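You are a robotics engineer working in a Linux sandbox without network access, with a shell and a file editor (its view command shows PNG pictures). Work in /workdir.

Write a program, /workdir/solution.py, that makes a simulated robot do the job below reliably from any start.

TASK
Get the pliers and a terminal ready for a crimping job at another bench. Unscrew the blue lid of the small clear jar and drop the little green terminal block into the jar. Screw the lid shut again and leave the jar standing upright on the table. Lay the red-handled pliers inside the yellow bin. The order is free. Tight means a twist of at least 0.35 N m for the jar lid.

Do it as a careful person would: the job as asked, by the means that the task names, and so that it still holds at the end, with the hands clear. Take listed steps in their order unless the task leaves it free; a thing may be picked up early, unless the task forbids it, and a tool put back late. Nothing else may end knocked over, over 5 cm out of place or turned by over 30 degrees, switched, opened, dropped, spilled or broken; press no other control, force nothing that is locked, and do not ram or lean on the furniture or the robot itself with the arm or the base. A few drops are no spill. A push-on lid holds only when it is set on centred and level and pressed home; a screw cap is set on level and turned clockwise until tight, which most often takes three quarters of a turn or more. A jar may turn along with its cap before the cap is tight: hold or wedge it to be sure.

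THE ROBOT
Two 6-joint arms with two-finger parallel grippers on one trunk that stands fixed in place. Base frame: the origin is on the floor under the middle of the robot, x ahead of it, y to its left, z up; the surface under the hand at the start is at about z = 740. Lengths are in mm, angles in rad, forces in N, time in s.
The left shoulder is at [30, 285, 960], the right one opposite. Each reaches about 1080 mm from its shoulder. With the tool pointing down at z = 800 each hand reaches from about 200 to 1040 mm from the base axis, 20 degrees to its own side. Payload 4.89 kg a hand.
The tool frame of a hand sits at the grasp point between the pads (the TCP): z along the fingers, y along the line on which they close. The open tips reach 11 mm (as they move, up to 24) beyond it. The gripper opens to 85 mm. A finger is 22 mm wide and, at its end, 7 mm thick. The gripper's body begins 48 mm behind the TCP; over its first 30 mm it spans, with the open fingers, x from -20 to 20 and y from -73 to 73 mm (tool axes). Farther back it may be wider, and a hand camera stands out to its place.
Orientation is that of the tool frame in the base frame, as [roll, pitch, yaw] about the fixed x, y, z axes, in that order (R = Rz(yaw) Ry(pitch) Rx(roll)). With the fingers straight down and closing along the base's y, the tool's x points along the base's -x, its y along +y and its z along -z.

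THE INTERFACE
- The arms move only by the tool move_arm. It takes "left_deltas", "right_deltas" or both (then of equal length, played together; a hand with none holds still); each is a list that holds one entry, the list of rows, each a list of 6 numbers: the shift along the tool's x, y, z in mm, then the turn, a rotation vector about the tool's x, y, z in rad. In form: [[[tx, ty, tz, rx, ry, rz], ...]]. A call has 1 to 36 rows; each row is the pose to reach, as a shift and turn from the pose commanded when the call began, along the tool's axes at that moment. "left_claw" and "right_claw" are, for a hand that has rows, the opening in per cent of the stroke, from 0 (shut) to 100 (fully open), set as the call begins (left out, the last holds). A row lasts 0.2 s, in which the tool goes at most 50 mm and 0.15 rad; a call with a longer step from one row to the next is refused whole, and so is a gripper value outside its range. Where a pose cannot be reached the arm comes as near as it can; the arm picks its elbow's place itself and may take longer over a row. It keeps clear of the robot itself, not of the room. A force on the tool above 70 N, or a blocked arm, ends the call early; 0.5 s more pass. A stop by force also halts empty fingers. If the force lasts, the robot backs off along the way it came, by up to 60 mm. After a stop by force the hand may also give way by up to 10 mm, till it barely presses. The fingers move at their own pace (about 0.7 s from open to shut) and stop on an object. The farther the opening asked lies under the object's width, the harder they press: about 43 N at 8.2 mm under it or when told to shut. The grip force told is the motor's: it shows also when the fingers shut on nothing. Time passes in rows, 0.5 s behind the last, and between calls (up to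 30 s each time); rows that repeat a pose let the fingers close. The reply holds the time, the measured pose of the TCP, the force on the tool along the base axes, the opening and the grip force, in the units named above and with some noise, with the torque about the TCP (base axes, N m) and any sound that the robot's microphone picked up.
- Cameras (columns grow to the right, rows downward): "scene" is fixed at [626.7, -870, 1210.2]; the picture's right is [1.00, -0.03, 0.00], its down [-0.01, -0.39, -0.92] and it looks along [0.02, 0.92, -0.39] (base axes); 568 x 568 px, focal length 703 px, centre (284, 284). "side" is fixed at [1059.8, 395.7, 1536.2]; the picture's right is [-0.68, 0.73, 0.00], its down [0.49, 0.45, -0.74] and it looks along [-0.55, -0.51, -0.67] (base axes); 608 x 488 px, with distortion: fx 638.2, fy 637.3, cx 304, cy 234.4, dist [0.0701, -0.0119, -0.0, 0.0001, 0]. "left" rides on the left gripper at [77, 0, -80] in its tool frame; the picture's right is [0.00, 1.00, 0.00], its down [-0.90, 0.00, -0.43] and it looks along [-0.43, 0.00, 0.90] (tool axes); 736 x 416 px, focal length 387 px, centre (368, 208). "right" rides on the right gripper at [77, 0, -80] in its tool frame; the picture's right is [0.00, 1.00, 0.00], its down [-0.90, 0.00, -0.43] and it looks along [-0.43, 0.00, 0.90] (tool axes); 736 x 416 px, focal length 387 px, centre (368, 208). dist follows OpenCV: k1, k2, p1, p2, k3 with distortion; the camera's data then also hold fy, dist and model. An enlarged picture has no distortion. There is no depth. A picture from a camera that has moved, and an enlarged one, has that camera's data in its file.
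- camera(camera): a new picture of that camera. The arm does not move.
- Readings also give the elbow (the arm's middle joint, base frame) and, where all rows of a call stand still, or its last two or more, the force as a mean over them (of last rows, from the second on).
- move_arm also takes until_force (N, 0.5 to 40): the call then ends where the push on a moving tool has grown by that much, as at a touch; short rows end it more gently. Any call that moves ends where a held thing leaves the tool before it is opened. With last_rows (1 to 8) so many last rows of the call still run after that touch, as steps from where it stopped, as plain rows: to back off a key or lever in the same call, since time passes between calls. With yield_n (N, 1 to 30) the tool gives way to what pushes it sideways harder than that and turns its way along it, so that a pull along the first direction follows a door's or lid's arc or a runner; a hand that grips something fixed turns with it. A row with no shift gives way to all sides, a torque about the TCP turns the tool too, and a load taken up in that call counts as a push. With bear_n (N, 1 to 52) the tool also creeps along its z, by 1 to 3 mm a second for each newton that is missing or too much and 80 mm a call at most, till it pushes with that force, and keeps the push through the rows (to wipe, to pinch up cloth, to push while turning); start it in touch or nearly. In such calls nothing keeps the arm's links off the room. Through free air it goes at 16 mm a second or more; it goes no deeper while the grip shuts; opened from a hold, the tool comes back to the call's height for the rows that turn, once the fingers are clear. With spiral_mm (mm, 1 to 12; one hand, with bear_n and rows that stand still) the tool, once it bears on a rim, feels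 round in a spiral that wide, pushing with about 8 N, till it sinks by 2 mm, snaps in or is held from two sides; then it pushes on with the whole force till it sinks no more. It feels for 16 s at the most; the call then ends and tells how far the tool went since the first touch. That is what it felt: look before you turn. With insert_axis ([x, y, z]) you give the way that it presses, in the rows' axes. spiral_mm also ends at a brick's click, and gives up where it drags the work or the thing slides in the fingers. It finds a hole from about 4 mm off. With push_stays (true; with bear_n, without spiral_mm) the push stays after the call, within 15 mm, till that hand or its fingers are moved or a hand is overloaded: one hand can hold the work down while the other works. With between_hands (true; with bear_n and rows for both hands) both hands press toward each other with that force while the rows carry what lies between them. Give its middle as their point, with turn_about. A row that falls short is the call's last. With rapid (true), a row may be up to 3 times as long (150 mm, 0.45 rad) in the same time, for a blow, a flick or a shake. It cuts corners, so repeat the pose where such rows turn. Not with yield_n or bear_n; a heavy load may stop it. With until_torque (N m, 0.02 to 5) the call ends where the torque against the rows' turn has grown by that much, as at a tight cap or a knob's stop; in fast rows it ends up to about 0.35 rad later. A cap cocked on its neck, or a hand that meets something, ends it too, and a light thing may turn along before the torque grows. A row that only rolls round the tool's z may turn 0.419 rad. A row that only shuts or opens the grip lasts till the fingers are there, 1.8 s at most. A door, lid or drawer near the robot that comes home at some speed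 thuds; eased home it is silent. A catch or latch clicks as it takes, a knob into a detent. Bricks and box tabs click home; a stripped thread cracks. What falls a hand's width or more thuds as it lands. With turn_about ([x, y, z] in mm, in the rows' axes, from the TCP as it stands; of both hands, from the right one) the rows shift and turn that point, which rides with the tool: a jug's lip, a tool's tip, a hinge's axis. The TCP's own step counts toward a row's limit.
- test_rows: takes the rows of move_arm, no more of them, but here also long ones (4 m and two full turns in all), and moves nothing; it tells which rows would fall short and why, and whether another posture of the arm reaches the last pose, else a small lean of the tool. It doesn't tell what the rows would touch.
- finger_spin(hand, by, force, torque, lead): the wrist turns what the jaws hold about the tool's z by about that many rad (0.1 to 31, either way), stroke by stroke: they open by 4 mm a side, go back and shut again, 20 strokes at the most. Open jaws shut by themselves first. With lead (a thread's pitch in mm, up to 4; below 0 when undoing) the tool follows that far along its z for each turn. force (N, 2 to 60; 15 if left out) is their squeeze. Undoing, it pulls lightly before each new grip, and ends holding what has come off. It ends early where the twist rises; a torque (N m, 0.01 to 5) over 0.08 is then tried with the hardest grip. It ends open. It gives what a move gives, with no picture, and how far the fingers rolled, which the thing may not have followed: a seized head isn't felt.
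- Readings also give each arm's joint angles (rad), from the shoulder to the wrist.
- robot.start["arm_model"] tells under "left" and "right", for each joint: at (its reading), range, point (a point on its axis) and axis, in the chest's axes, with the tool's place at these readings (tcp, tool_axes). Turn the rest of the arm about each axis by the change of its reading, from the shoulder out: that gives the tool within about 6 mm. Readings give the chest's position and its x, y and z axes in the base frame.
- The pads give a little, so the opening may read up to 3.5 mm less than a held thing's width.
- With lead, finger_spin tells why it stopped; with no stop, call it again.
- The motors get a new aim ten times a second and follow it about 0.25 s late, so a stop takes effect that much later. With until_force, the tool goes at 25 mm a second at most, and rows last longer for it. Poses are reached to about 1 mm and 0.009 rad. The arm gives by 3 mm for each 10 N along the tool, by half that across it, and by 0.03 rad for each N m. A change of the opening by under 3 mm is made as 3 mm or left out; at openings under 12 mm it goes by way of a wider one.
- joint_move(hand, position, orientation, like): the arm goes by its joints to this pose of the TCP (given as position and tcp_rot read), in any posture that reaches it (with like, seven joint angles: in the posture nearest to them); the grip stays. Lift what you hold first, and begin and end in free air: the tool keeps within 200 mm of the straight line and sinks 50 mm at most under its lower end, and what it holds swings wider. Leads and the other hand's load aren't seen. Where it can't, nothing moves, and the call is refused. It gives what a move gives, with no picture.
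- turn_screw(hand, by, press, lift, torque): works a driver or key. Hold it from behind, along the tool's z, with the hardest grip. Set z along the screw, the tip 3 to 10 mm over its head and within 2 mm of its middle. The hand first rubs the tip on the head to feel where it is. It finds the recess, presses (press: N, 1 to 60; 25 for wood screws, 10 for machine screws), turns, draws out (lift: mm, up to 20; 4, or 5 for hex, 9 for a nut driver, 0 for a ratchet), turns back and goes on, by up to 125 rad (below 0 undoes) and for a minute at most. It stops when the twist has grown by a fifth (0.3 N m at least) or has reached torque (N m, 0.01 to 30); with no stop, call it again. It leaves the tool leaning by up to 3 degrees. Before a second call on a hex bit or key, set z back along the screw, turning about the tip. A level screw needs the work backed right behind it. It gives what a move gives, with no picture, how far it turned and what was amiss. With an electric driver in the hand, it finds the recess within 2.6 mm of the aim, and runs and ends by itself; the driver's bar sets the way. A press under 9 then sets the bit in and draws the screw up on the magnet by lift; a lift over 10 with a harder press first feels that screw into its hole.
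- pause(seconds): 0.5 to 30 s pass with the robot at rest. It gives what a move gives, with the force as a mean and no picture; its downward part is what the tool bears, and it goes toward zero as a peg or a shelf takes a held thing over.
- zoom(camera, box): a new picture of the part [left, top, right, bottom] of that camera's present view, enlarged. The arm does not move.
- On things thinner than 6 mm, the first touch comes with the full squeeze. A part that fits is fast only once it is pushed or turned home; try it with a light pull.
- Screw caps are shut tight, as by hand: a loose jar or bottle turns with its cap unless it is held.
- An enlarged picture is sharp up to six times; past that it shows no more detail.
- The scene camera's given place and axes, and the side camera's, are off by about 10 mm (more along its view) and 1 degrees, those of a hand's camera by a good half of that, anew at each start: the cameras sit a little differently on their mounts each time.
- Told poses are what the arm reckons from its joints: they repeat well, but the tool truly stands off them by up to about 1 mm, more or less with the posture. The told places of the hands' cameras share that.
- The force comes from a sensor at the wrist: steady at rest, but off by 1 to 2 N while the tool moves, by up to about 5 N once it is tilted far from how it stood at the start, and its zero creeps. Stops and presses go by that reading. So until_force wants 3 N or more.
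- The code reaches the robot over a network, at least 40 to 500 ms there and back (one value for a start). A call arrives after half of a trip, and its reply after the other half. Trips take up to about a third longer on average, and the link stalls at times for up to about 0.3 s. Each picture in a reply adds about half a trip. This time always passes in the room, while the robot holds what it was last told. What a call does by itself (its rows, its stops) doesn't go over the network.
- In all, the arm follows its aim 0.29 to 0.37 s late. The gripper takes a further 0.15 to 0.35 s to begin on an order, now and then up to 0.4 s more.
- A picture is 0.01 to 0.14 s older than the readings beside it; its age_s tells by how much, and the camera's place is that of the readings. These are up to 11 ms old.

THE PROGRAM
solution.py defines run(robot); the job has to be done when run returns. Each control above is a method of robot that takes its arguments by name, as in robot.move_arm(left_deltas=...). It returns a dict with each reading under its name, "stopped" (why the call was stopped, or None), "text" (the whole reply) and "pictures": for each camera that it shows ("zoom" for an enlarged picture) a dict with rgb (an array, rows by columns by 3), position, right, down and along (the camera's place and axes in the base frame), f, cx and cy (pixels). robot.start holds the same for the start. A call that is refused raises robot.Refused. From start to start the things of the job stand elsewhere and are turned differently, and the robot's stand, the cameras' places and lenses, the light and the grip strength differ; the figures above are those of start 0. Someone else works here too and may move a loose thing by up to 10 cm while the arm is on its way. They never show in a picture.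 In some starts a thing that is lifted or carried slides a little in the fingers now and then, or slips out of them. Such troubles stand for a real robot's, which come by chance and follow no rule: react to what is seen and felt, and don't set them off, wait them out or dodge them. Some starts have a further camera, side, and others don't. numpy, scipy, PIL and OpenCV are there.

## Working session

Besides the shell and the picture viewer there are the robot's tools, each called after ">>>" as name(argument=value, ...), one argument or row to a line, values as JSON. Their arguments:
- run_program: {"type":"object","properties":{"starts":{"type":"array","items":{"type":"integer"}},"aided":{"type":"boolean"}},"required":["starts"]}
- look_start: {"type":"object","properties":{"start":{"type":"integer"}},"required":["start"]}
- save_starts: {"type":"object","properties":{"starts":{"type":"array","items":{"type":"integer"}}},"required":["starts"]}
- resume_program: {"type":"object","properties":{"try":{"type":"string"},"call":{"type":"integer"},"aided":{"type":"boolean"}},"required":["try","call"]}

Start 0 reads:
time_s: 0.0
left_position: [531.7, 177.6, 1115.2]
left_tcp_rot: [-3.142, 0.0, 3.14]
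left_contact_force: [0.0, 0.0, 0.0]
left_wrist_torque: [0.0, 0.0, 0.0]
left_finger_gap: 85.3
left_gripper_force: 0.0
left_joint angles: [0.22, 0.052, 0.0, 1.588, 1.641, 1.571, 0.218]
left_elbow: [79.9, 408.1, 1383.8]
right_position: [597.4, -244.4, 1146.1]
right_tcp_rot: [3.141, 0.0, -3.141]
right_contact_force: [0.0, 0.0, 0.0]
right_wrist_torque: [0.0, 0.0, 0.0]
right_finger_gap: 85.3
right_gripper_force: 0.0
right_joint angles: [0.077, 0.136, 0.0, 1.417, 1.553, 1.571, 0.077]
right_elbow: [117.0, -409.1, 1380.8]
chest position: [-0.1, 0.0, 959.9]
chest axes: [[1.0, -0.0002, 0.0], [0.0002, 1.0, 0.0], [0.0, 0.0, 1.0]]
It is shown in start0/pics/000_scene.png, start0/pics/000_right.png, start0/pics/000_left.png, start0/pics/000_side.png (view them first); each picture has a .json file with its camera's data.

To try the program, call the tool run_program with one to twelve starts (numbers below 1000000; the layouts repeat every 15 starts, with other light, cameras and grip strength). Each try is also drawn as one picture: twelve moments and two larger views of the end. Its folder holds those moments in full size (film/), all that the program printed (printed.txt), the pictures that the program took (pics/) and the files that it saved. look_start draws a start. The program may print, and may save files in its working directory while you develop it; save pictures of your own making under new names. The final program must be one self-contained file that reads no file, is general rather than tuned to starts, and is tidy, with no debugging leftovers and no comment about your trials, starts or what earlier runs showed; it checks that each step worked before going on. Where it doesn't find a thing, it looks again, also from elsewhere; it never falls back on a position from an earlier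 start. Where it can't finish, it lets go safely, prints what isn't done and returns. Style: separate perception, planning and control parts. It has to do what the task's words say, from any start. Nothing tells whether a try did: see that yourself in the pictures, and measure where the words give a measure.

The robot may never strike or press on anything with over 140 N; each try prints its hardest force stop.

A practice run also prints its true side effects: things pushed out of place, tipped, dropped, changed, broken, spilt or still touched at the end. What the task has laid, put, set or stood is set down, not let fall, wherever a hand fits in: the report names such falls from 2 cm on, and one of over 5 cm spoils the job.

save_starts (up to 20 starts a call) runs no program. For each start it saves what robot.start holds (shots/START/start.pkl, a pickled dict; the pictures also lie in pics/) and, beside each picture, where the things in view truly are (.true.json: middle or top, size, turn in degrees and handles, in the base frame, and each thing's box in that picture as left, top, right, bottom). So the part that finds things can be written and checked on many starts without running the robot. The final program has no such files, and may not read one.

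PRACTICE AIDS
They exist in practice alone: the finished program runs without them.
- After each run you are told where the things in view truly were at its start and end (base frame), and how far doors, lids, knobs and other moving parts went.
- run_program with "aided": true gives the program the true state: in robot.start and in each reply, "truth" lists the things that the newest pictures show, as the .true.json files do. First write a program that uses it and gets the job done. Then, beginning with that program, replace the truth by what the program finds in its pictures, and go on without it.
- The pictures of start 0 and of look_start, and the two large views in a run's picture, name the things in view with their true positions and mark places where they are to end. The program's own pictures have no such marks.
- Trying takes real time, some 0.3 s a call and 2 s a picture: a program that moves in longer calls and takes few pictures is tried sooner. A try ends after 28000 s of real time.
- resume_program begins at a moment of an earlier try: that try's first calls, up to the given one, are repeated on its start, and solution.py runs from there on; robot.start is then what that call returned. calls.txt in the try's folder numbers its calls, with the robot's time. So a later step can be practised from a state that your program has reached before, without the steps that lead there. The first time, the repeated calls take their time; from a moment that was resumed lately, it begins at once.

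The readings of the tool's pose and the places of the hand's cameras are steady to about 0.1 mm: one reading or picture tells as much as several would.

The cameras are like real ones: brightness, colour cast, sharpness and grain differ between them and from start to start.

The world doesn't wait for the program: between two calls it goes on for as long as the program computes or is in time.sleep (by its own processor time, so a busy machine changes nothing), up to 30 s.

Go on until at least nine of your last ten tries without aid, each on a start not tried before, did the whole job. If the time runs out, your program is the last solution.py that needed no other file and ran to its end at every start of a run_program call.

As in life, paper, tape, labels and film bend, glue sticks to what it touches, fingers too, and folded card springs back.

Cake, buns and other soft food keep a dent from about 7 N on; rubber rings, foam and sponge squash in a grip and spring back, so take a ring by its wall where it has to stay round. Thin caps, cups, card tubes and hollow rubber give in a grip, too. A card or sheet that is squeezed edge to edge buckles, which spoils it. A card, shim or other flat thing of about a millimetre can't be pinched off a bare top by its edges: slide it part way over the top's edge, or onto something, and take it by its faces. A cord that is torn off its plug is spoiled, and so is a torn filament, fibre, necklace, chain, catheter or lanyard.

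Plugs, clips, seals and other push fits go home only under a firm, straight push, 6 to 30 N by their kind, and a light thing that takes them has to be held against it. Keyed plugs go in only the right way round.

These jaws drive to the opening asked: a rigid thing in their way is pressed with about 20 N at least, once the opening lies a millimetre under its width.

```bash
cd /workdir; ls -laR . | head -50; for f in start0/pics/*.json; do echo $f; cat $f; echo; done; nproc; free -g; python3 -c "import cv2, scipy, numpy; print(cv2.__version__, scipy.__version__, numpy.__version__)"; pip list 2>/dev/null
```

```text
.:
total 16
drwxr-xr-x  4 agent agent 4096 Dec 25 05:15 .
drwxr-xr-x 22 root  root  4096 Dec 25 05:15 ..
drwxr-xr-x  2 agent agent 4096 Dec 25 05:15 pics
drwxr-xr-x  3 agent agent 4096 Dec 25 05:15 start0

./pics:
total 8
drwxr-xr-x 2 agent agent 4096 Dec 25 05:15 .
drwxr-xr-x 4 agent agent 4096 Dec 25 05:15 ..

./start0:
total 12
drwxr-xr-x 3 agent agent 4096 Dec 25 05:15 .
drwxr-xr-x 4 agent agent 4096 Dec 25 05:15 ..
drwxr-xr-x 2 agent agent 4096 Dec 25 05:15 pics

./start0/pics:
total 1692
drwxr-xr-x 2 agent agent   4096 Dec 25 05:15 .
drwxr-xr-x 3 agent agent   4096 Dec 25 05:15 ..
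-rw-r--r-- 1 agent agent    192 Jan  1  1970 000_left.json
-rw-r--r-- 1 agent agent 436058 Jan  1  1970 000_left.png
-rw-r--r-- 1 agent agent    194 Jan  1  1970 000_right.json
-rw-r--r-- 1 agent agent 455907 Jan  1  1970 000_right.png
-rw-r--r-- 1 agent agent    197 Jan  1  1970 000_scene.json
-rw-r--r-- 1 agent agent 417127 Jan  1  1970 000_scene.png
-rw-r--r-- 1 agent agent    270 Jan  1  1970 000_side.json
-rw-r--r-- 1 agent agent 392572 Jan  1  1970 000_side.png
start0/pics/000_left.json
{"position": [455.3, 177.7, 1194.8], "right": [0.0002, 1.0, 0.0004], "down": [0.9021, -0.0003, 0.4315], "along": [0.4315, 0.0003, -0.9021], "f": 387.0, "cx": 368.0, "cy": 208.0, "age_s": 0.04}
start0/pics/000_right.json
{"position": [520.6, -243.0, 1226.6], "right": [-0.0004, 1.0, 0.0003], "down": [0.9021, 0.0002, 0.4314], "along": [0.4314, 0.0004, -0.9021], "f": 387.0, "cx": 368.0, "cy": 208.0, "age_s": 0.025}
start0/pics/000_scene.json
{"position": [626.7, -870.0, 1210.2], "right": [0.9997, -0.0264, 0.0], "down": [-0.0102, -0.3867, -0.9222], "along": [0.0244, 0.9218, -0.3868], "f": 703.4, "cx": 284.0, "cy": 284.0, "age_s": 0.039}
start0/pics/000_side.json
{"position": [1059.8, 395.7, 1536.2], "right": [-0.6788, 0.7343, 0.0], "down": [0.49, 0.453, -0.7448], "along": [-0.5469, -0.5056, -0.6673], "f": 638.2, "cx": 304.0, "cy": 234.4, "fy": 637.3, "dist": [0.0701, -0.0119, -0.0, 0.0001, 0], "model": "radial", "age_s": 0.024}
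2
               total        used        free      shared  buff/cache   available
Mem:               3           0           3           0           0           3
Swap:              0           0           0
4.12.0 1.16.1 2.3.5
```

View /workdir/start0/pics/000_scene.png

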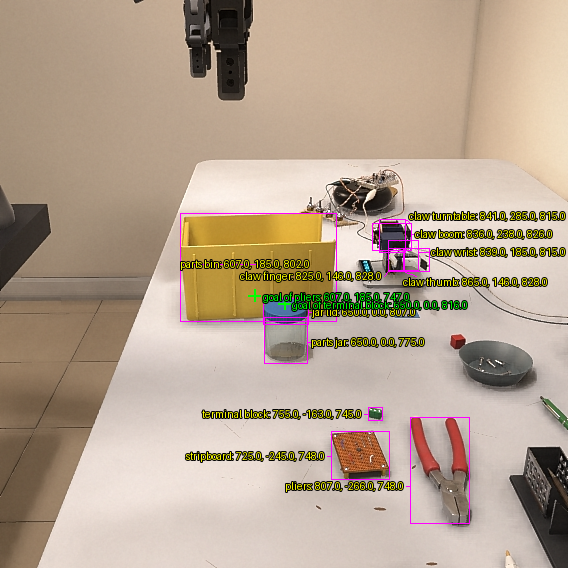

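View /workdir/start0/pics/000_right.png

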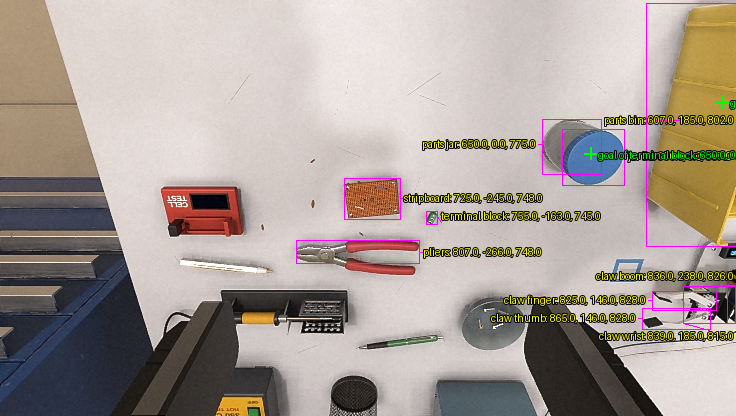

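View /workdir/start0/pics/000_left.png

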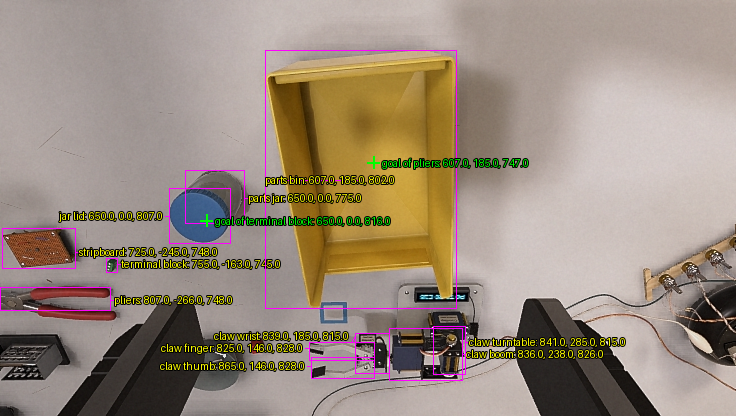

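View /workdir/start0/pics/000_side.png

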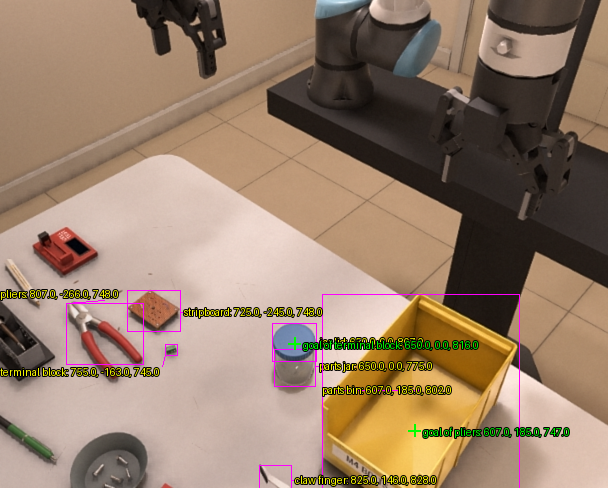

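>>> save_starts(
  starts=[0,1,2,3,4,5,6,7,8,9,10,11,12,13,14,15,16,17,18,19],
)

```text
shots/0: start.pkl, pics/000_scene.true.json, pics/000_right.true.json, pics/000_left.true.json, pics/000_side.true.json
shots/1: start.pkl, pics/000_scene.true.json, pics/000_right.true.json, pics/000_left.true.json, pics/000_side.true.json
shots/2: start.pkl, pics/000_scene.true.json, pics/000_right.true.json, pics/000_left.true.json, pics/000_side.true.json
shots/3: start.pkl, pics/000_scene.true.json, pics/000_right.true.json, pics/000_left.true.json, pics/000_side.true.json
shots/4: start.pkl, pics/000_scene.true.json, pics/000_right.true.json, pics/000_left.true.json, pics/000_side.true.json
shots/5: start.pkl, pics/000_scene.true.json, pics/000_right.true.json, pics/000_left.true.json, pics/000_side.true.json
shots/6: start.pkl, pics/000_scene.true.json, pics/000_right.true.json, pics/000_left.true.json, pics/000_side.true.json
shots/7: start.pkl, pics/000_scene.true.json, pics/000_right.true.json, pics/000_left.true.json, pics/000_side.true.json
shots/8: start.pkl, pics/000_scene.true.json, pics/000_right.true.json, pics/000_left.true.json, pics/000_side.true.json
shots/9: start.pkl, pics/000_scene.true.json, pics/000_right.true.json, pics/000_left.true.json, pics/000_side.true.json
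shots/10: start.pkl, pics/000_scene.true.json, pics/000_right.true.json, pics/000_left.true.json, pics/000_side.true.json
shots/11: start.pkl, pics/000_scene.true.json, pics/000_right.true.json, pics/000_left.true.json, pics/000_side.true.json
shots/12: start.pkl, pics/000_scene.true.json, pics/000_right.true.json, pics/000_left.true.json, pics/000_side.true.json
shots/13: start.pkl, pics/000_scene.true.json, pics/000_right.true.json, pics/000_left.true.json, pics/000_side.true.json
shots/14: start.pkl, pics/000_scene.true.json, pics/000_right.true.json, pics/000_left.true.json, pics/000_side.true.json
shots/15: start.pkl, pics/000_scene.true.json, pics/000_right.true.json, pics/000_left.true.json, pics/000_side.true.json
shots/16: start.pkl, pics/000_scene.true.json, pics/000_right.true.json, pics/000_left.true.json, pics/000_side.true.json
shots/17: start.pkl, pics/000_scene.true.json, pics/000_right.true.json, pics/000_left.true.json, pics/000_side.true.json
shots/18: start.pkl, pics/000_scene.true.json, pics/000_right.true.json, pics/000_left.true.json, pics/000_side.true.json
shots/19: start.pkl, pics/000_scene.true.json, pics/000_right.true.json, pics/000_left.true.json, pics/000_side.true.json
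```

```bash
cd /workdir; ls -R shots/0 shots/1; cat shots/0/pics/000_right.true.json; echo; python3 -c "
import pickle
d=pickle.load(open('shots/0/start.pkl','rb'))
for k,v in d.items():
    if k=='pictures':
        for c,p in v.items():
            print(c,{kk:(vv if kk!='rgb' else vv.shape) for kk,vv in p.items()})
    else: print(k,repr(v))
"
```

```text
shots/0:
pics
start.pkl

shots/0/pics:
000_left.json
000_left.png
000_left.true.json
000_right.json
000_right.png
000_right.true.json
000_scene.json
000_scene.png
000_scene.true.json
000_side.json
000_side.png
000_side.true.json

shots/1:
pics
start.pkl

shots/1/pics:
000_left.json
000_left.png
000_left.true.json
000_right.json
000_right.png
000_right.true.json
000_scene.json
000_scene.png
000_scene.true.json
000_side.json
000_side.png
000_side.true.json
{"time_s": 0.0, "things": [{"name": "parts jar", "centre": [650.0, 0.0, 775.0], "size": [60.0, 60.0, 70.0], "yaw": -90.0, "tilt": 0, "foot_top_z": [740.0, 810.0], "box": [542, 119, 601, 174]}, {"name": "terminal block", "centre": [755.0, -163.0, 745.0], "size": [15.0, 8.0, 10.0], "yaw": 156.0, "tilt": 0, "foot_top_z": [740.0, 750.0], "box": [426, 211, 437, 224]}, {"name": "pliers", "centre": [807.0, -266.0, 748.0], "size": [173.0, 40.0, 16.0], "yaw": -94.0, "tilt": 1, "foot_top_z": [738.0, 757.0], "handles": [[818.0, -226.0, 747.0]], "box": [296, 240, 419, 263]}, {"name": "parts bin", "centre": [607.0, 185.0, 802.0], "size": [150.0, 235.0, 125.0], "yaw": 95.0, "tilt": 0, "foot_top_z": [740.0, 865.0], "handles": [[721.0, 194.0, 805.0]], "box": [646, 3, 736, 246]}, {"name": "jar lid", "centre": [650.0, 0.0, 807.0], "size": [61.0, 60.0, 12.0], "yaw": -90.0, "tilt": 0, "foot_top_z": [801.0, 813.0], "box": [562, 129, 624, 185]}, {"name": "claw finger", "centre": [825.0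, 146.0, 828.0], "moves": "turns", "axis": [0.0, 0.0, -1.0], "pivot": [835.0, 179.0, 826.0], "now": 17.5, "shut_open": [0.0, 35.0], "box": [652, 291, 716, 310]}, {"name": "stripboard", "centre": [725.0, -245.0, 748.0], "size": [70.0, 50.0, 15.0], "yaw": -84.0, "tilt": 0, "foot_top_z": [740.0, 755.0], "box": [344, 178, 400, 219]}, {"name": "claw boom", "centre": [836.0, 238.0, 826.0], "moves": "turns", "axis": [-1.0, 0.0, 0.0], "pivot": [845.0, 285.0, 826.0], "now": -0.0, "shut_open": [-25.0, 50.0], "box": [727, 285, 736, 323]}, {"name": "claw wrist", "centre": [839.0, 185.0, 815.0], "moves": "turns", "axis": [0.0, -1.0, 0.0], "pivot": [845.0, 285.0, 826.0], "now": 0.0, "shut_open": [-75.0, 75.0], "box": [683, 286, 735, 323]}, {"name": "claw thumb", "centre": [865.0, 146.0, 828.0], "moves": "turns", "axis": [0.0, 0.0, 1.0], "pivot": [855.0, 179.0, 826.0], "now": 17.5, "shut_open": [0.0, 35.0], "box": [642, 308, 710, 329]}, {"name": "claw turntable", "centre": [841.0, 285.0, 815.0], "moves": "turns", "axis": [0.0, 0.0, 1.0], "pivot": [845.0, 285.0, 790.0], "now": -0.0, "shut_open": [-75.0, 75.0]}]}
stopped None
text 'time_s: 0.0\nleft_position: [531.7, 177.6, 1115.2]\nleft_tcp_rot: [-3.142, 0.0, 3.14]\nleft_contact_force: [0.0, 0.0, 0.0]\nleft_wrist_torque: [0.0, 0.0, 0.0]\nleft_finger_gap: 85.3\nleft_gripper_force: 0.0\nleft_joint angles: [0.22, 0.052, 0.0, 1.588, 1.641, 1.571, 0.218]\nleft_elbow: [79.9, 408.1, 1383.8]\nright_position: [597.4, -244.4, 1146.1]\nright_tcp_rot: [3.141, 0.0, -3.141]\nright_contact_force: [0.0, 0.0, 0.0]\nright_wrist_torque: [0.0, 0.0, 0.0]\nright_finger_gap: 85.3\nright_gripper_force: 0.0\nright_joint angles: [0.077, 0.136, 0.0, 1.417, 1.553, 1.571, 0.077]\nright_elbow: [117.0, -409.1, 1380.8]\nchest position: [-0.1, 0.0, 959.9]\nchest axes: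 [[1.0, -0.0002, 0.0], [0.0002, 1.0, 0.0], [0.0, 0.0, 1.0]]'
time_s 0.0
left_position [531.7, 177.6, 1115.2]
left_tcp_rot [-3.142, 0.0, 3.14]
left_contact_force [0.0, 0.0, 0.0]
left_wrist_torque [0.0, 0.0, 0.0]
left_finger_gap 85.3
left_gripper_force 0.0
left_joint angles [0.22, 0.052, 0.0, 1.588, 1.641, 1.571, 0.218]
left_elbow [79.9, 408.1, 1383.8]
right_position [597.4, -244.4, 1146.1]
right_tcp_rot [3.141, 0.0, -3.141]
right_contact_force [0.0, 0.0, 0.0]
right_wrist_torque [0.0, 0.0, 0.0]
right_finger_gap 85.3
right_gripper_force 0.0
right_joint angles [0.077, 0.136, 0.0, 1.417, 1.553, 1.571, 0.077]
right_elbow [117.0, -409.1, 1380.8]
chest position [-0.1, 0.0, 959.9]
chest axes [[1.0, -0.0002, 0.0], [0.0002, 1.0, 0.0], [0.0, 0.0, 1.0]]
scene {'position': array([ 626.7, -870. , 1210.2]), 'right': array([ 0.9997, -0.0264,  0.    ]), 'down': array([-0.0102, -0.3867, -0.9222]), 'along': array([ 0.0244,  0.9218, -0.3868]), 'f': 703.4, 'cx': 284.0, 'cy': 284.0, 'age_s': 0.039, 'rgb': (568, 568, 3)}
right {'position': array([ 520.6, -243. , 1226.6]), 'right': array([-4.e-04,  1.e+00,  3.e-04]), 'down': array([9.021e-01, 2.000e-04, 4.314e-01]), 'along': array([ 4.314e-01,  4.000e-04, -9.021e-01]), 'f': 387.0, 'cx': 368.0, 'cy': 208.0, 'age_s': 0.025, 'rgb': (416, 736, 3)}
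left {'position': array([ 455.3,  177.7, 1194.8]), 'right': array([2.e-04, 1.e+00, 4.e-04]), 'down': array([ 9.021e-01, -3.000e-04,  4.315e-01]), 'along': array([ 4.315e-01,  3.000e-04, -9.021e-01]), 'f': 387.0, 'cx': 368.0, 'cy': 208.0, 'age_s': 0.04, 'rgb': (416, 736, 3)}
side {'position': array([1059.8,  395.7, 1536.2]), 'right': array([-0.6788,  0.7343,  0.    ]), 'down': array([ 0.49  ,  0.453 , -0.7448]), 'along': array([-0.5469, -0.5056, -0.6673]), 'f': 638.2, 'cx': 304.0, 'cy': 234.4, 'fy': 637.3, 'dist': array([ 0.0701, -0.0119, -0.    ,  0.0001,  0.    ]), 'model': 'radial', 'age_s': 0.024, 'rgb': (488, 608, 3)}
arm_model {'left': {'at': [0.21921, 0.05149, 0.0, 1.5886, 1.64026, 1.57132, 0.21834], 'range': [[-2.96706, 2.96706], [-1.65806, 1.95477], [0.0, 0.0], [0.03491, 2.86234], [-1.15192, 4.76475], [-2.96706, 2.96706], [-3.05433, 3.05433]], 'point': [[60.0, 420.0, 0.0], [30.0, 285.3, 0.0], [30.0, 285.3, 0.0], [79.9, 408.4, 424.4], [461.6, 323.4, 397.3], [433.9, 199.4, 397.3], [531.6, 177.7, 297.3]], 'axis': [[0.0, 0.0, -1.0], [0.2175, 0.9761, 0.0], [0.0, 0.0, 0.0], [0.2175, 0.9761, 0.0], [-0.2175, -0.9761, 0.0], [0.9761, -0.2175, 0.0002], [-0.0002, -0.0004, 1.0]], 'slides': [False, False, False, False, False, False, False], 'tcp': [531.6, 177.7, 155.2], 'tool_axes': [[-1.0, 0.0009, -0.0002], [0.0009, 1.0, 0.0004], [0.0002, 0.0004, -1.0]]}, 'right': {'at': [0.07662, 0.13544, 0.0, 1.41756, 1.55334, 1.5708, 0.07697], 'range': [[-2.96706, 2.96706], [-1.65806, 1.95477], [0.0, 0.0], [0.03491, 2.86234], [-1.15192, 4.76475], [-2.96706, 2.96706], [-3.05433, 3.05433]], 'point': [[60.0, -420.0, 0.0], [49.4, -282.4, 0.0], [49.4, -282.4, 0.0], [116.7, -408.6, 421.1], [507.5, -378.6, 428.1], [497.8, -252.0, 428.1], [597.5, -244.3, 328.1]], 'axis': [[0.0, 0.0, 1.0], [-0.0765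, 0.9971, 0.0], [0.0, 0.0, 0.0], [-0.0765, 0.9971, 0.0], [0.0765, -0.9971, 0.0], [-0.9971, -0.0765, -0.0004], [0.0003, 0.0001, -1.0]], 'slides': [False, False, False, False, False, False, False], 'tcp': [597.6, -244.3, 186.0], 'tool_axes': [[-1.0, 0.0004, -0.0003], [0.0004, 1.0, 0.0001], [0.0003, 0.0001, -1.0]]}}
```

```bash
cd /workdir; mkdir -p dev; cat > dev/ls_truth.py <<'E'
import pickle, json, glob, sys
import numpy as np
for s in map(int, sys.argv[1:]):
    d=pickle.load(open(f'shots/{s}/start.pkl','rb'))
    T={}
    for f in glob.glob(f'shots/{s}/pics/*.true.json'):
        for t in json.load(open(f))['things']:
            T.setdefault(t['name'],t)
    print('==',s,list(d['pictures']),d['left_position'],d['right_position'],d['chest position'], np.round(d['pictures']['scene']['position']))
    for n,t in T.items():
        if n.startswith('claw') and n!='claw turntable': continue
        print('   ',n,t['centre'],t.get('size'),t.get('yaw'),t.get('tilt'),t.get('foot_top_z'),t.get('handles'))
E
python3 dev/ls_truth.py $(seq 0 19)
python3 - <<'E'
import pickle, numpy as np, cv2
for cam in ['scene','left','right']:
    ims=[]
    for s in range(16):
        d=pickle.load(open(f'/workdir/shots/{s}/start.pkl','rb'))
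        im=d['pictures'][cam]['rgb'][:,:,::-1].copy()
        im=cv2.resize(im,(480,480) if cam=='scene' else (500,283))
        cv2.putText(im,str(s),(5,25),0,0.8,(0,0,255),2)
        ims.append(im)
    cv2.imwrite(f'/workdir/dev/m_{cam}.png',np.vstack([np.hstack(ims[i*4:i*4+4]) for i in range(4)]))
E
```

```text
== 0 ['scene', 'right', 'left', 'side'] [531.7, 177.6, 1115.2] [597.4, -244.4, 1146.1] [-0.1, 0.0, 959.9] [ 627. -870. 1210.]
    parts jar [650.0, 0.0, 775.0] [60.0, 60.0, 70.0] -90.0 0 [740.0, 810.0] None
    terminal block [755.0, -163.0, 745.0] [15.0, 8.0, 10.0] 156.0 0 [740.0, 750.0] None
    pliers [807.0, -266.0, 748.0] [173.0, 40.0, 16.0] -94.0 1 [738.0, 757.0] [[818.0, -226.0, 747.0]]
    parts bin [607.0, 185.0, 802.0] [150.0, 235.0, 125.0] 95.0 0 [740.0, 865.0] [[721.0, 194.0, 805.0]]
    jar lid [650.0, 0.0, 807.0] [61.0, 60.0, 12.0] -90.0 0 [801.0, 813.0] None
    stripboard [725.0, -245.0, 748.0] [70.0, 50.0, 15.0] -84.0 0 [740.0, 755.0] None
    claw turntable [841.0, 285.0, 815.0] None None None None None
== 1 ['scene', 'right', 'left', 'side'] [519.5, 209.8, 1151.6] [543.6, -136.7, 1158.8] [0.1, -0.1, 959.8] [ 773. -735. 1263.]
    parts jar [650.0, 0.0, 775.0] [60.0, 60.0, 70.0] -90.0 0 [740.0, 810.0] None
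    terminal block [717.0, -20.0, 745.0] [15.0, 8.0, 10.0] 108.0 0 [740.0, 750.0] None
    pliers [803.0, -170.0, 748.0] [173.0, 40.0, 16.0] -88.0 1 [738.0, 757.0] [[810.0, -130.0, 747.0]]
    parts bin [634.0, 219.0, 802.0] [150.0, 235.0, 125.0] 22.0 0 [740.0, 865.0] [[676.0, 113.0, 805.0]]
    jar lid [650.0, 0.0, 807.0] [61.0, 60.0, 12.0] -90.0 0 [801.0, 813.0] None
== 2 ['scene', 'right', 'left', 'side'] [515.8, 219.2, 1110.5] [587.7, -218.8, 1084.4] [0.2, 0.0, 960.2] [ 777. -874. 1185.]
    parts jar [650.0, 0.0, 775.0] [60.0, 60.0, 70.0] -90.0 0 [740.0, 810.0] None
    terminal block [776.0, -152.0, 745.0] [15.0, 8.0, 10.0] -15.0 0 [740.0, 750.0] None
    pliers [763.0, -333.0, 748.0] [173.0, 40.0, 16.0] 172.0 1 [738.0, 757.0] [[802.0, -347.0, 747.0]]
    parts bin [580.0, 191.0, 802.0] [150.0, 235.0, 125.0] -174.0 0 [740.0, 865.0] [[567.0, 305.0, 805.0]]
    jar lid [650.0, 0.0, 807.0] [61.0, 60.0, 12.0] -90.0 0 [801.0, 813.0] None
    stripboard [725.0, -245.0, 748.0] [70.0, 50.0, 15.0] -84.0 0 [740.0, 755.0] None
    claw turntable [841.0, 285.0, 815.0] None None None None None
== 3 ['scene', 'right', 'left', 'side'] [608.1, 330.0, 1102.3] [534.2, -169.4, 1160.6] [0.1, 0.0, 960.0] [1044. -664. 1163.]
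    parts jar [600.0, 50.0, 775.0] [60.0, 60.0, 70.0] -90.0 0 [740.0, 810.0] None
    terminal block [695.0, 3.0, 745.0] [15.0, 8.0, 10.0] 52.0 0 [740.0, 750.0] None
    pliers [775.0, -197.0, 748.0] [173.0, 40.0, 16.0] -89.0 1 [738.0, 757.0] [[782.0, -157.0, 747.0]]
    parts bin [505.0, 264.0, 802.0] [150.0, 235.0, 125.0] -58.0 0 [740.0, 865.0] [[408.0, 203.0, 805.0]]
    claw turntable [791.0, 335.0, 815.0] None None None None None
    servo claw rig [795.0, 335.0, 765.0] [120.0, 110.0, 49.0] -90.0 0 [740.0, 789.0] None
    servo lead rig plug [816.0, 387.0, 762.0] [3.0, 12.0, 12.0] -90.0 0 [756.0, 768.0] None
    jar lid [600.0, 50.0, 807.0] [61.0, 60.0, 12.0] -90.0 0 [801.0, 813.0] None
    stripboard [675.0, -195.0, 748.0] [70.0, 50.0, 15.0] -84.0 0 [740.0, 755.0] None
== 4 ['scene', 'right', 'left', 'side'] [552.0, 227.3, 1181.8] [541.8, -143.9, 1159.7] [0.1, -0.0, 960.1] [1046.  742. 1272.]
    parts jar [650.0, 50.0, 775.0] [60.0, 60.0, 70.0] -90.0 0 [740.0, 810.0] None
    terminal block [802.0, -74.0, 745.0] [15.0, 8.0, 10.0] -71.0 0 [740.0, 750.0] None
    pliers [702.0, -296.0, 748.0] [173.0, 40.0, 16.0] 169.0 1 [738.0, 757.0] [[740.0, -311.0, 747.0]]
    parts bin [617.0, 271.0, 802.0] [150.0, 235.0, 125.0] -59.0 0 [740.0, 865.0] [[519.0, 212.0, 805.0]]
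    jar lid [650.0, 50.0, 807.0] [61.0, 60.0, 12.0] -90.0 0 [801.0, 813.0] None
== 5 ['scene', 'right', 'left', 'side'] [552.5, 310.9, 1161.3] [536.1, -164.0, 1150.4] [-0.1, 0.0, 960.0] [1207.  676. 1262.]
    parts jar [650.0, 50.0, 775.0] [60.0, 60.0, 70.0] -90.0 0 [740.0, 810.0] None
    terminal block [715.0, -95.0, 745.0] [15.0, 8.0, 10.0] -172.0 0 [740.0, 750.0] None
    pliers [807.0, -215.0, 748.0] [173.0, 40.0, 16.0] -94.0 1 [738.0, 757.0] [[818.0, -176.0, 747.0]]
    parts bin [515.0, 339.0, 802.0] [150.0, 235.0, 125.0] -108.0 0 [740.0, 865.0] [[406.0, 375.0, 805.0]]
    jar lid [650.0, 50.0, 807.0] [61.0, 60.0, 12.0] -90.0 0 [801.0, 813.0] None
    stripboard [725.0, -195.0, 748.0] [70.0, 50.0, 15.0] -84.0 0 [740.0, 755.0] None
== 6 ['scene', 'right', 'left', 'side'] [561.0, 278.1, 1179.2] [539.2, -253.6, 1178.9] [0.0, 0.1, 960.0] [ 905.  762. 1277.]
    parts jar [700.0, 0.0, 775.0] [60.0, 60.0, 70.0] -90.0 0 [740.0, 810.0] None
    terminal block [856.0, -88.0, 745.0] [15.0, 8.0, 10.0] -62.0 0 [740.0, 750.0] None
    pliers [865.0, -168.0, 748.0] [173.0, 40.0, 16.0] -176.0 1 [738.0, 757.0] [[906.0, -172.0, 747.0]]
    parts bin [667.0, 190.0, 802.0] [150.0, 235.0, 125.0] -74.0 0 [740.0, 865.0] [[557.0, 158.0, 805.0]]
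== 7 ['scene', 'right', 'left', 'side'] [513.7, 224.4, 1175.3] [587.5, -313.5, 1179.9] [-0.2, -0.1, 959.9] [1173.  476. 1230.]
    parts jar [600.0, -50.0, 775.0] [60.0, 60.0, 70.0] -90.0 0 [740.0, 810.0] None
    terminal block [688.0, -203.0, 745.0] [15.0, 8.0, 10.0] 149.0 0 [740.0, 750.0] None
    pliers [530.0, -294.0, 748.0] [173.0, 40.0, 16.0] 138.0 1 [738.0, 757.0] [[555.0, -327.0, 747.0]]
    parts bin [520.0, 282.0, 802.0] [150.0, 235.0, 125.0] -80.0 0 [740.0, 865.0] [[407.0, 263.0, 805.0]]
    stripboard [675.0, -295.0, 748.0] [70.0, 50.0, 15.0] -84.0 0 [740.0, 755.0] None
== 8 ['scene', 'right', 'left', 'side'] [539.8, 272.9, 1095.8] [494.5, -263.6, 1146.0] [0.1, 0.1, 960.1] [ 477.  844. 1280.]
    parts jar [650.0, 0.0, 775.0] [60.0, 60.0, 70.0] -90.0 0 [740.0, 810.0] None
    terminal block [748.0, -169.0, 745.0] [15.0, 8.0, 10.0] 108.0 0 [740.0, 750.0] None
    pliers [739.0, -346.0, 748.0] [173.0, 40.0, 16.0] -174.0 1 [738.0, 757.0] [[780.0, -350.0, 747.0]]
    parts bin [577.0, 226.0, 802.0] [150.0, 235.0, 125.0] 136.0 0 [740.0, 865.0] [[657.0, 308.0, 805.0]]
    jar lid [650.0, 0.0, 807.0] [61.0, 60.0, 12.0] -90.0 0 [801.0, 813.0] None
    claw turntable [841.0, 285.0, 815.0] None None None None None
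== 9 ['scene', 'right', 'left', 'side'] [607.5, 353.5, 1167.3] [526.5, -193.4, 1095.9] [0.1, -0.0, 959.8] [ 331.  815. 1258.]
    parts jar [700.0, 50.0, 775.0] [60.0, 60.0, 70.0] -90.0 0 [740.0, 810.0] None
    terminal block [896.0, -20.0, 745.0] [15.0, 8.0, 10.0] 106.0 0 [740.0, 750.0] None
    pliers [894.0, -113.0, 748.0] [173.0, 40.0, 16.0] -3.0 1 [738.0, 757.0] [[854.0, -103.0, 747.0]]
    parts bin [650.0, 274.0, 802.0] [150.0, 235.0, 125.0] 68.0 0 [740.0, 865.0] [[756.0, 231.0, 805.0]]
    jar lid [700.0, 50.0, 807.0] [61.0, 60.0, 12.0] -90.0 0 [801.0, 813.0] None
    stripboard [775.0, -195.0, 748.0] [70.0, 50.0, 15.0] -84.0 0 [740.0, 755.0] None
== 10 ['scene', 'right', 'left', 'side'] [484.3, 281.8, 1127.9] [553.1, -88.3, 1116.3] [0.1, -0.2, 960.0] [ 423.  980. 1303.]
    parts jar [650.0, 50.0, 775.0] [60.0, 60.0, 70.0] -90.0 0 [740.0, 810.0] None
    terminal block [826.0, -20.0, 745.0] [15.0, 8.0, 10.0] 0.0 0 [740.0, 750.0] None
    pliers [820.0, -172.0, 748.0] [173.0, 40.0, 16.0] -77.0 1 [738.0, 757.0] [[818.0, -131.0, 747.0]]
    parts bin [536.0, 370.0, 802.0] [150.0, 235.0, 125.0] -170.0 0 [740.0, 865.0] [[517.0, 483.0, 805.0]]
    jar lid [650.0, 50.0, 807.0] [61.0, 60.0, 12.0] -90.0 0 [801.0, 813.0] None
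    stripboard [725.0, -195.0, 748.0] [70.0, 50.0, 15.0] -84.0 0 [740.0, 755.0] None
== 11 ['scene', 'right', 'left', 'side'] [529.5, 183.6, 1171.1] [642.7, -349.2, 1114.1] [0.0, -0.0, 960.0] [ 714.  915. 1286.]
    parts jar [650.0, -50.0, 775.0] [60.0, 60.0, 70.0] -90.0 0 [740.0, 810.0] None
    terminal block [701.0, -148.0, 745.0] [15.0, 8.0, 10.0] -87.0 0 [740.0, 750.0] None
    pliers [807.0, -315.0, 748.0] [173.0, 40.0, 16.0] -94.0 1 [738.0, 757.0] [[818.0, -276.0, 747.0]]
    parts bin [569.0, 300.0, 802.0] [150.0, 235.0, 125.0] -134.0 0 [740.0, 865.0] [[487.0, 380.0, 805.0]]
    stripboard [725.0, -295.0, 748.0] [70.0, 50.0, 15.0] -84.0 0 [740.0, 755.0] None
    cell tester [745.0, -525.0, 755.0] [100.0, 70.0, 30.0] -90.0 0 [740.0, 770.0] None
    tester slider [761.0, -557.0, 764.0] None None None None None
    jar lid [650.0, -50.0, 807.0] [61.0, 60.0, 12.0] -90.0 0 [801.0, 813.0] None
    flux pen [835.0, -506.0, 746.0] [132.0, 14.0, 12.0] -97.0 0 [740.0, 752.0] None
== 12 ['scene', 'right', 'left', 'side'] [512.5, 226.8, 1090.6] [559.3, -212.3, 1128.8] [0.1, -0.2, 960.1] [ -86. 1018. 1318.]
    parts jar [650.0, -50.0, 775.0] [60.0, 60.0, 70.0] -90.0 0 [740.0, 810.0] None
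    terminal block [828.0, -172.0, 745.0] [15.0, 8.0, 10.0] 123.0 0 [740.0, 750.0] None
    pliers [642.0, -222.0, 748.0] [173.0, 40.0, 16.0] 91.0 1 [738.0, 757.0] [[635.0, -263.0, 747.0]]
    parts bin [572.0, 322.0, 802.0] [150.0, 235.0, 125.0] 55.0 0 [740.0, 865.0] [[665.0, 256.0, 805.0]]
    jar lid [650.0, -50.0, 807.0] [61.0, 60.0, 12.0] -90.0 0 [801.0, 813.0] None
    stripboard [725.0, -295.0, 748.0] [70.0, 50.0, 15.0] -84.0 0 [740.0, 755.0] None
    claw turntable [841.0, 235.0, 815.0] None None None None None
== 13 ['scene', 'right', 'left', 'side'] [493.7, 264.2, 1152.9] [540.3, -148.9, 1138.7] [-0.0, -0.1, 959.9] [ 317. -720. 1100.]
    parts jar [700.0, 50.0, 775.0] [60.0, 60.0, 70.0] -90.0 0 [740.0, 810.0] None
    terminal block [876.0, -135.0, 745.0] [15.0, 8.0, 10.0] -54.0 0 [740.0, 750.0] None
    pliers [674.0, -210.0, 748.0] [173.0, 40.0, 16.0] 116.0 1 [738.0, 757.0] [[685.0, -250.0, 747.0]]
    parts bin [619.0, 275.0, 802.0] [150.0, 235.0, 125.0] -45.0 0 [740.0, 865.0] [[538.0, 194.0, 805.0]]
    jar lid [700.0, 50.0, 807.0] [61.0, 60.0, 12.0] -90.0 0 [801.0, 813.0] None
== 14 ['scene', 'right', 'left', 'side'] [636.6, 372.5, 1135.2] [549.4, -109.8, 1103.4] [0.1, 0.2, 960.0] [1050.  981. 1134.]
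    parts jar [600.0, 50.0, 775.0] [60.0, 60.0, 70.0] -90.0 0 [740.0, 810.0] None
    terminal block [771.0, -15.0, 745.0] [15.0, 8.0, 10.0] 179.0 0 [740.0, 750.0] None
    pliers [653.0, -329.0, 748.0] [173.0, 40.0, 16.0] -170.0 1 [738.0, 757.0] [[694.0, -330.0, 747.0]]
    parts bin [471.0, 516.0, 802.0] [150.0, 235.0, 125.0] 122.0 0 [740.0, 865.0] [[568.0, 577.0, 805.0]]
    jar lid [600.0, 50.0, 807.0] [61.0, 60.0, 12.0] -90.0 0 [801.0, 813.0] None
    claw turntable [791.0, 335.0, 815.0] None None None None None
    stripboard [675.0, -195.0, 748.0] [70.0, 50.0, 15.0] -84.0 0 [740.0, 755.0] None
    servo lead rig plug [816.0, 387.0, 762.0] [3.0, 12.0, 12.0] -90.0 0 [756.0, 768.0] None
    servo claw rig [795.0, 335.0, 765.0] [120.0, 110.0, 49.0] -90.0 0 [740.0, 789.0] None
== 15 ['scene', 'right', 'left', 'side'] [546.4, 244.1, 1088.0] [518.3, -213.5, 1173.3] [0.1, -0.1, 960.0] [  83.  611. 1239.]
    parts jar [650.0, 0.0, 775.0] [60.0, 60.0, 70.0] -90.0 0 [740.0, 810.0] None
    terminal block [755.0, -163.0, 745.0] [15.0, 8.0, 10.0] 156.0 0 [740.0, 750.0] None
    pliers [807.0, -266.0, 748.0] [173.0, 40.0, 16.0] -94.0 1 [738.0, 757.0] [[818.0, -226.0, 747.0]]
    parts bin [607.0, 185.0, 802.0] [150.0, 235.0, 125.0] 95.0 0 [740.0, 865.0] [[721.0, 194.0, 805.0]]
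    jar lid [650.0, 0.0, 807.0] [61.0, 60.0, 12.0] -90.0 0 [801.0, 813.0] None
    claw turntable [841.0, 285.0, 815.0] None None None None None
    servo claw rig [845.0, 285.0, 765.0] [120.0, 110.0, 49.0] -90.0 0 [740.0, 789.0] None
== 16 ['scene', 'right', 'left', 'side'] [636.9, 355.9, 1085.0] [537.9, -155.8, 1161.2] [0.1, 0.0, 959.8] [ 768. -786. 1084.]
    parts jar [650.0, 0.0, 775.0] [60.0, 60.0, 70.0] -90.0 0 [740.0, 810.0] None
    terminal block [717.0, -20.0, 745.0] [15.0, 8.0, 10.0] 108.0 0 [740.0, 750.0] None
    pliers [803.0, -170.0, 748.0] [173.0, 40.0, 16.0] -88.0 1 [738.0, 757.0] [[810.0, -130.0, 747.0]]
    parts bin [634.0, 219.0, 802.0] [150.0, 235.0, 125.0] 22.0 0 [740.0, 865.0] [[676.0, 113.0, 805.0]]
    claw turntable [841.0, 285.0, 815.0] None None None None None
    servo claw rig [845.0, 285.0, 765.0] [120.0, 110.0, 49.0] -90.0 0 [740.0, 789.0] None
    jar lid [650.0, 0.0, 807.0] [61.0, 60.0, 12.0] -90.0 0 [801.0, 813.0] None
    tilt knob [763.0, 619.0, 769.0] None None None None [[763.0, 619.0, 772.0]]
    roll knob [744.0, 644.0, 769.0] None None None None [[743.0, 644.0, 772.0]]
    knob board [772.0, 637.0, 760.0] [147.0, 91.0, 41.0] -52.0 0 [740.0, 781.0] None
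== 17 ['scene', 'right', 'left', 'side'] [578.3, 232.5, 1150.6] [587.8, -320.7, 1153.8] [-0.0, 0.2, 959.9] [1170. 1444. 1446.]
    parts jar [650.0, 0.0, 775.0] [60.0, 60.0, 70.0] -90.0 0 [740.0, 810.0] None
    terminal block [776.0, -152.0, 745.0] [15.0, 8.0, 10.0] -15.0 0 [740.0, 750.0] None
    pliers [763.0, -333.0, 748.0] [173.0, 40.0, 16.0] 172.0 1 [738.0, 757.0] [[802.0, -347.0, 747.0]]
    parts bin [580.0, 191.0, 802.0] [150.0, 235.0, 125.0] -174.0 0 [740.0, 865.0] [[567.0, 305.0, 805.0]]
    jar lid [650.0, 0.0, 807.0] [61.0, 60.0, 12.0] -90.0 0 [801.0, 813.0] None
    claw turntable [841.0, 285.0, 815.0] None None None None None
    stripboard [725.0, -245.0, 748.0] [70.0, 50.0, 15.0] -84.0 0 [740.0, 755.0] None
== 18 ['scene', 'right', 'left', 'side'] [633.5, 317.5, 1138.4] [534.3, -168.6, 1164.1] [-0.0, -0.0, 959.9] [  19. -624. 1289.]
    parts jar [600.0, 50.0, 775.0] [60.0, 60.0, 70.0] -90.0 0 [740.0, 810.0] None
    terminal block [695.0, 3.0, 745.0] [15.0, 8.0, 10.0] 52.0 0 [740.0, 750.0] None
    pliers [775.0, -197.0, 748.0] [173.0, 40.0, 16.0] -89.0 1 [738.0, 757.0] [[782.0, -157.0, 747.0]]
    parts bin [505.0, 264.0, 802.0] [150.0, 235.0, 125.0] -58.0 0 [740.0, 865.0] [[408.0, 203.0, 805.0]]
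    claw turntable [791.0, 335.0, 815.0] None None None None None
    servo claw rig [795.0, 335.0, 765.0] [120.0, 110.0, 49.0] -90.0 0 [740.0, 789.0] None
    jar lid [600.0, 50.0, 807.0] [61.0, 60.0, 12.0] -90.0 0 [801.0, 813.0] None
    servo lead rig plug [816.0, 387.0, 762.0] [3.0, 12.0, 12.0] -90.0 0 [756.0, 768.0] None
    stripboard [675.0, -195.0, 748.0] [70.0, 50.0, 15.0] -84.0 0 [740.0, 755.0] None
== 19 ['scene', 'right', 'left', 'side'] [503.3, 246.6, 1185.7] [525.9, -192.6, 1138.2] [-0.0, -0.1, 959.9] [1051.  760. 1223.]
    parts jar [650.0, 50.0, 775.0] [60.0, 60.0, 70.0] -90.0 0 [740.0, 810.0] None
    terminal block [802.0, -74.0, 745.0] [15.0, 8.0, 10.0] -71.0 0 [740.0, 750.0] None
    pliers [702.0, -296.0, 748.0] [173.0, 40.0, 16.0] 169.0 1 [738.0, 757.0] [[740.0, -311.0, 747.0]]
    parts bin [617.0, 271.0, 802.0] [150.0, 235.0, 125.0] -59.0 0 [740.0, 865.0] [[519.0, 212.0, 805.0]]
    jar lid [650.0, 50.0, 807.0] [61.0, 60.0, 12.0] -90.0 0 [801.0, 813.0] None
    stripboard [725.0, -195.0, 748.0] [70.0, 50.0, 15.0] -84.0 0 [740.0, 755.0] None
```

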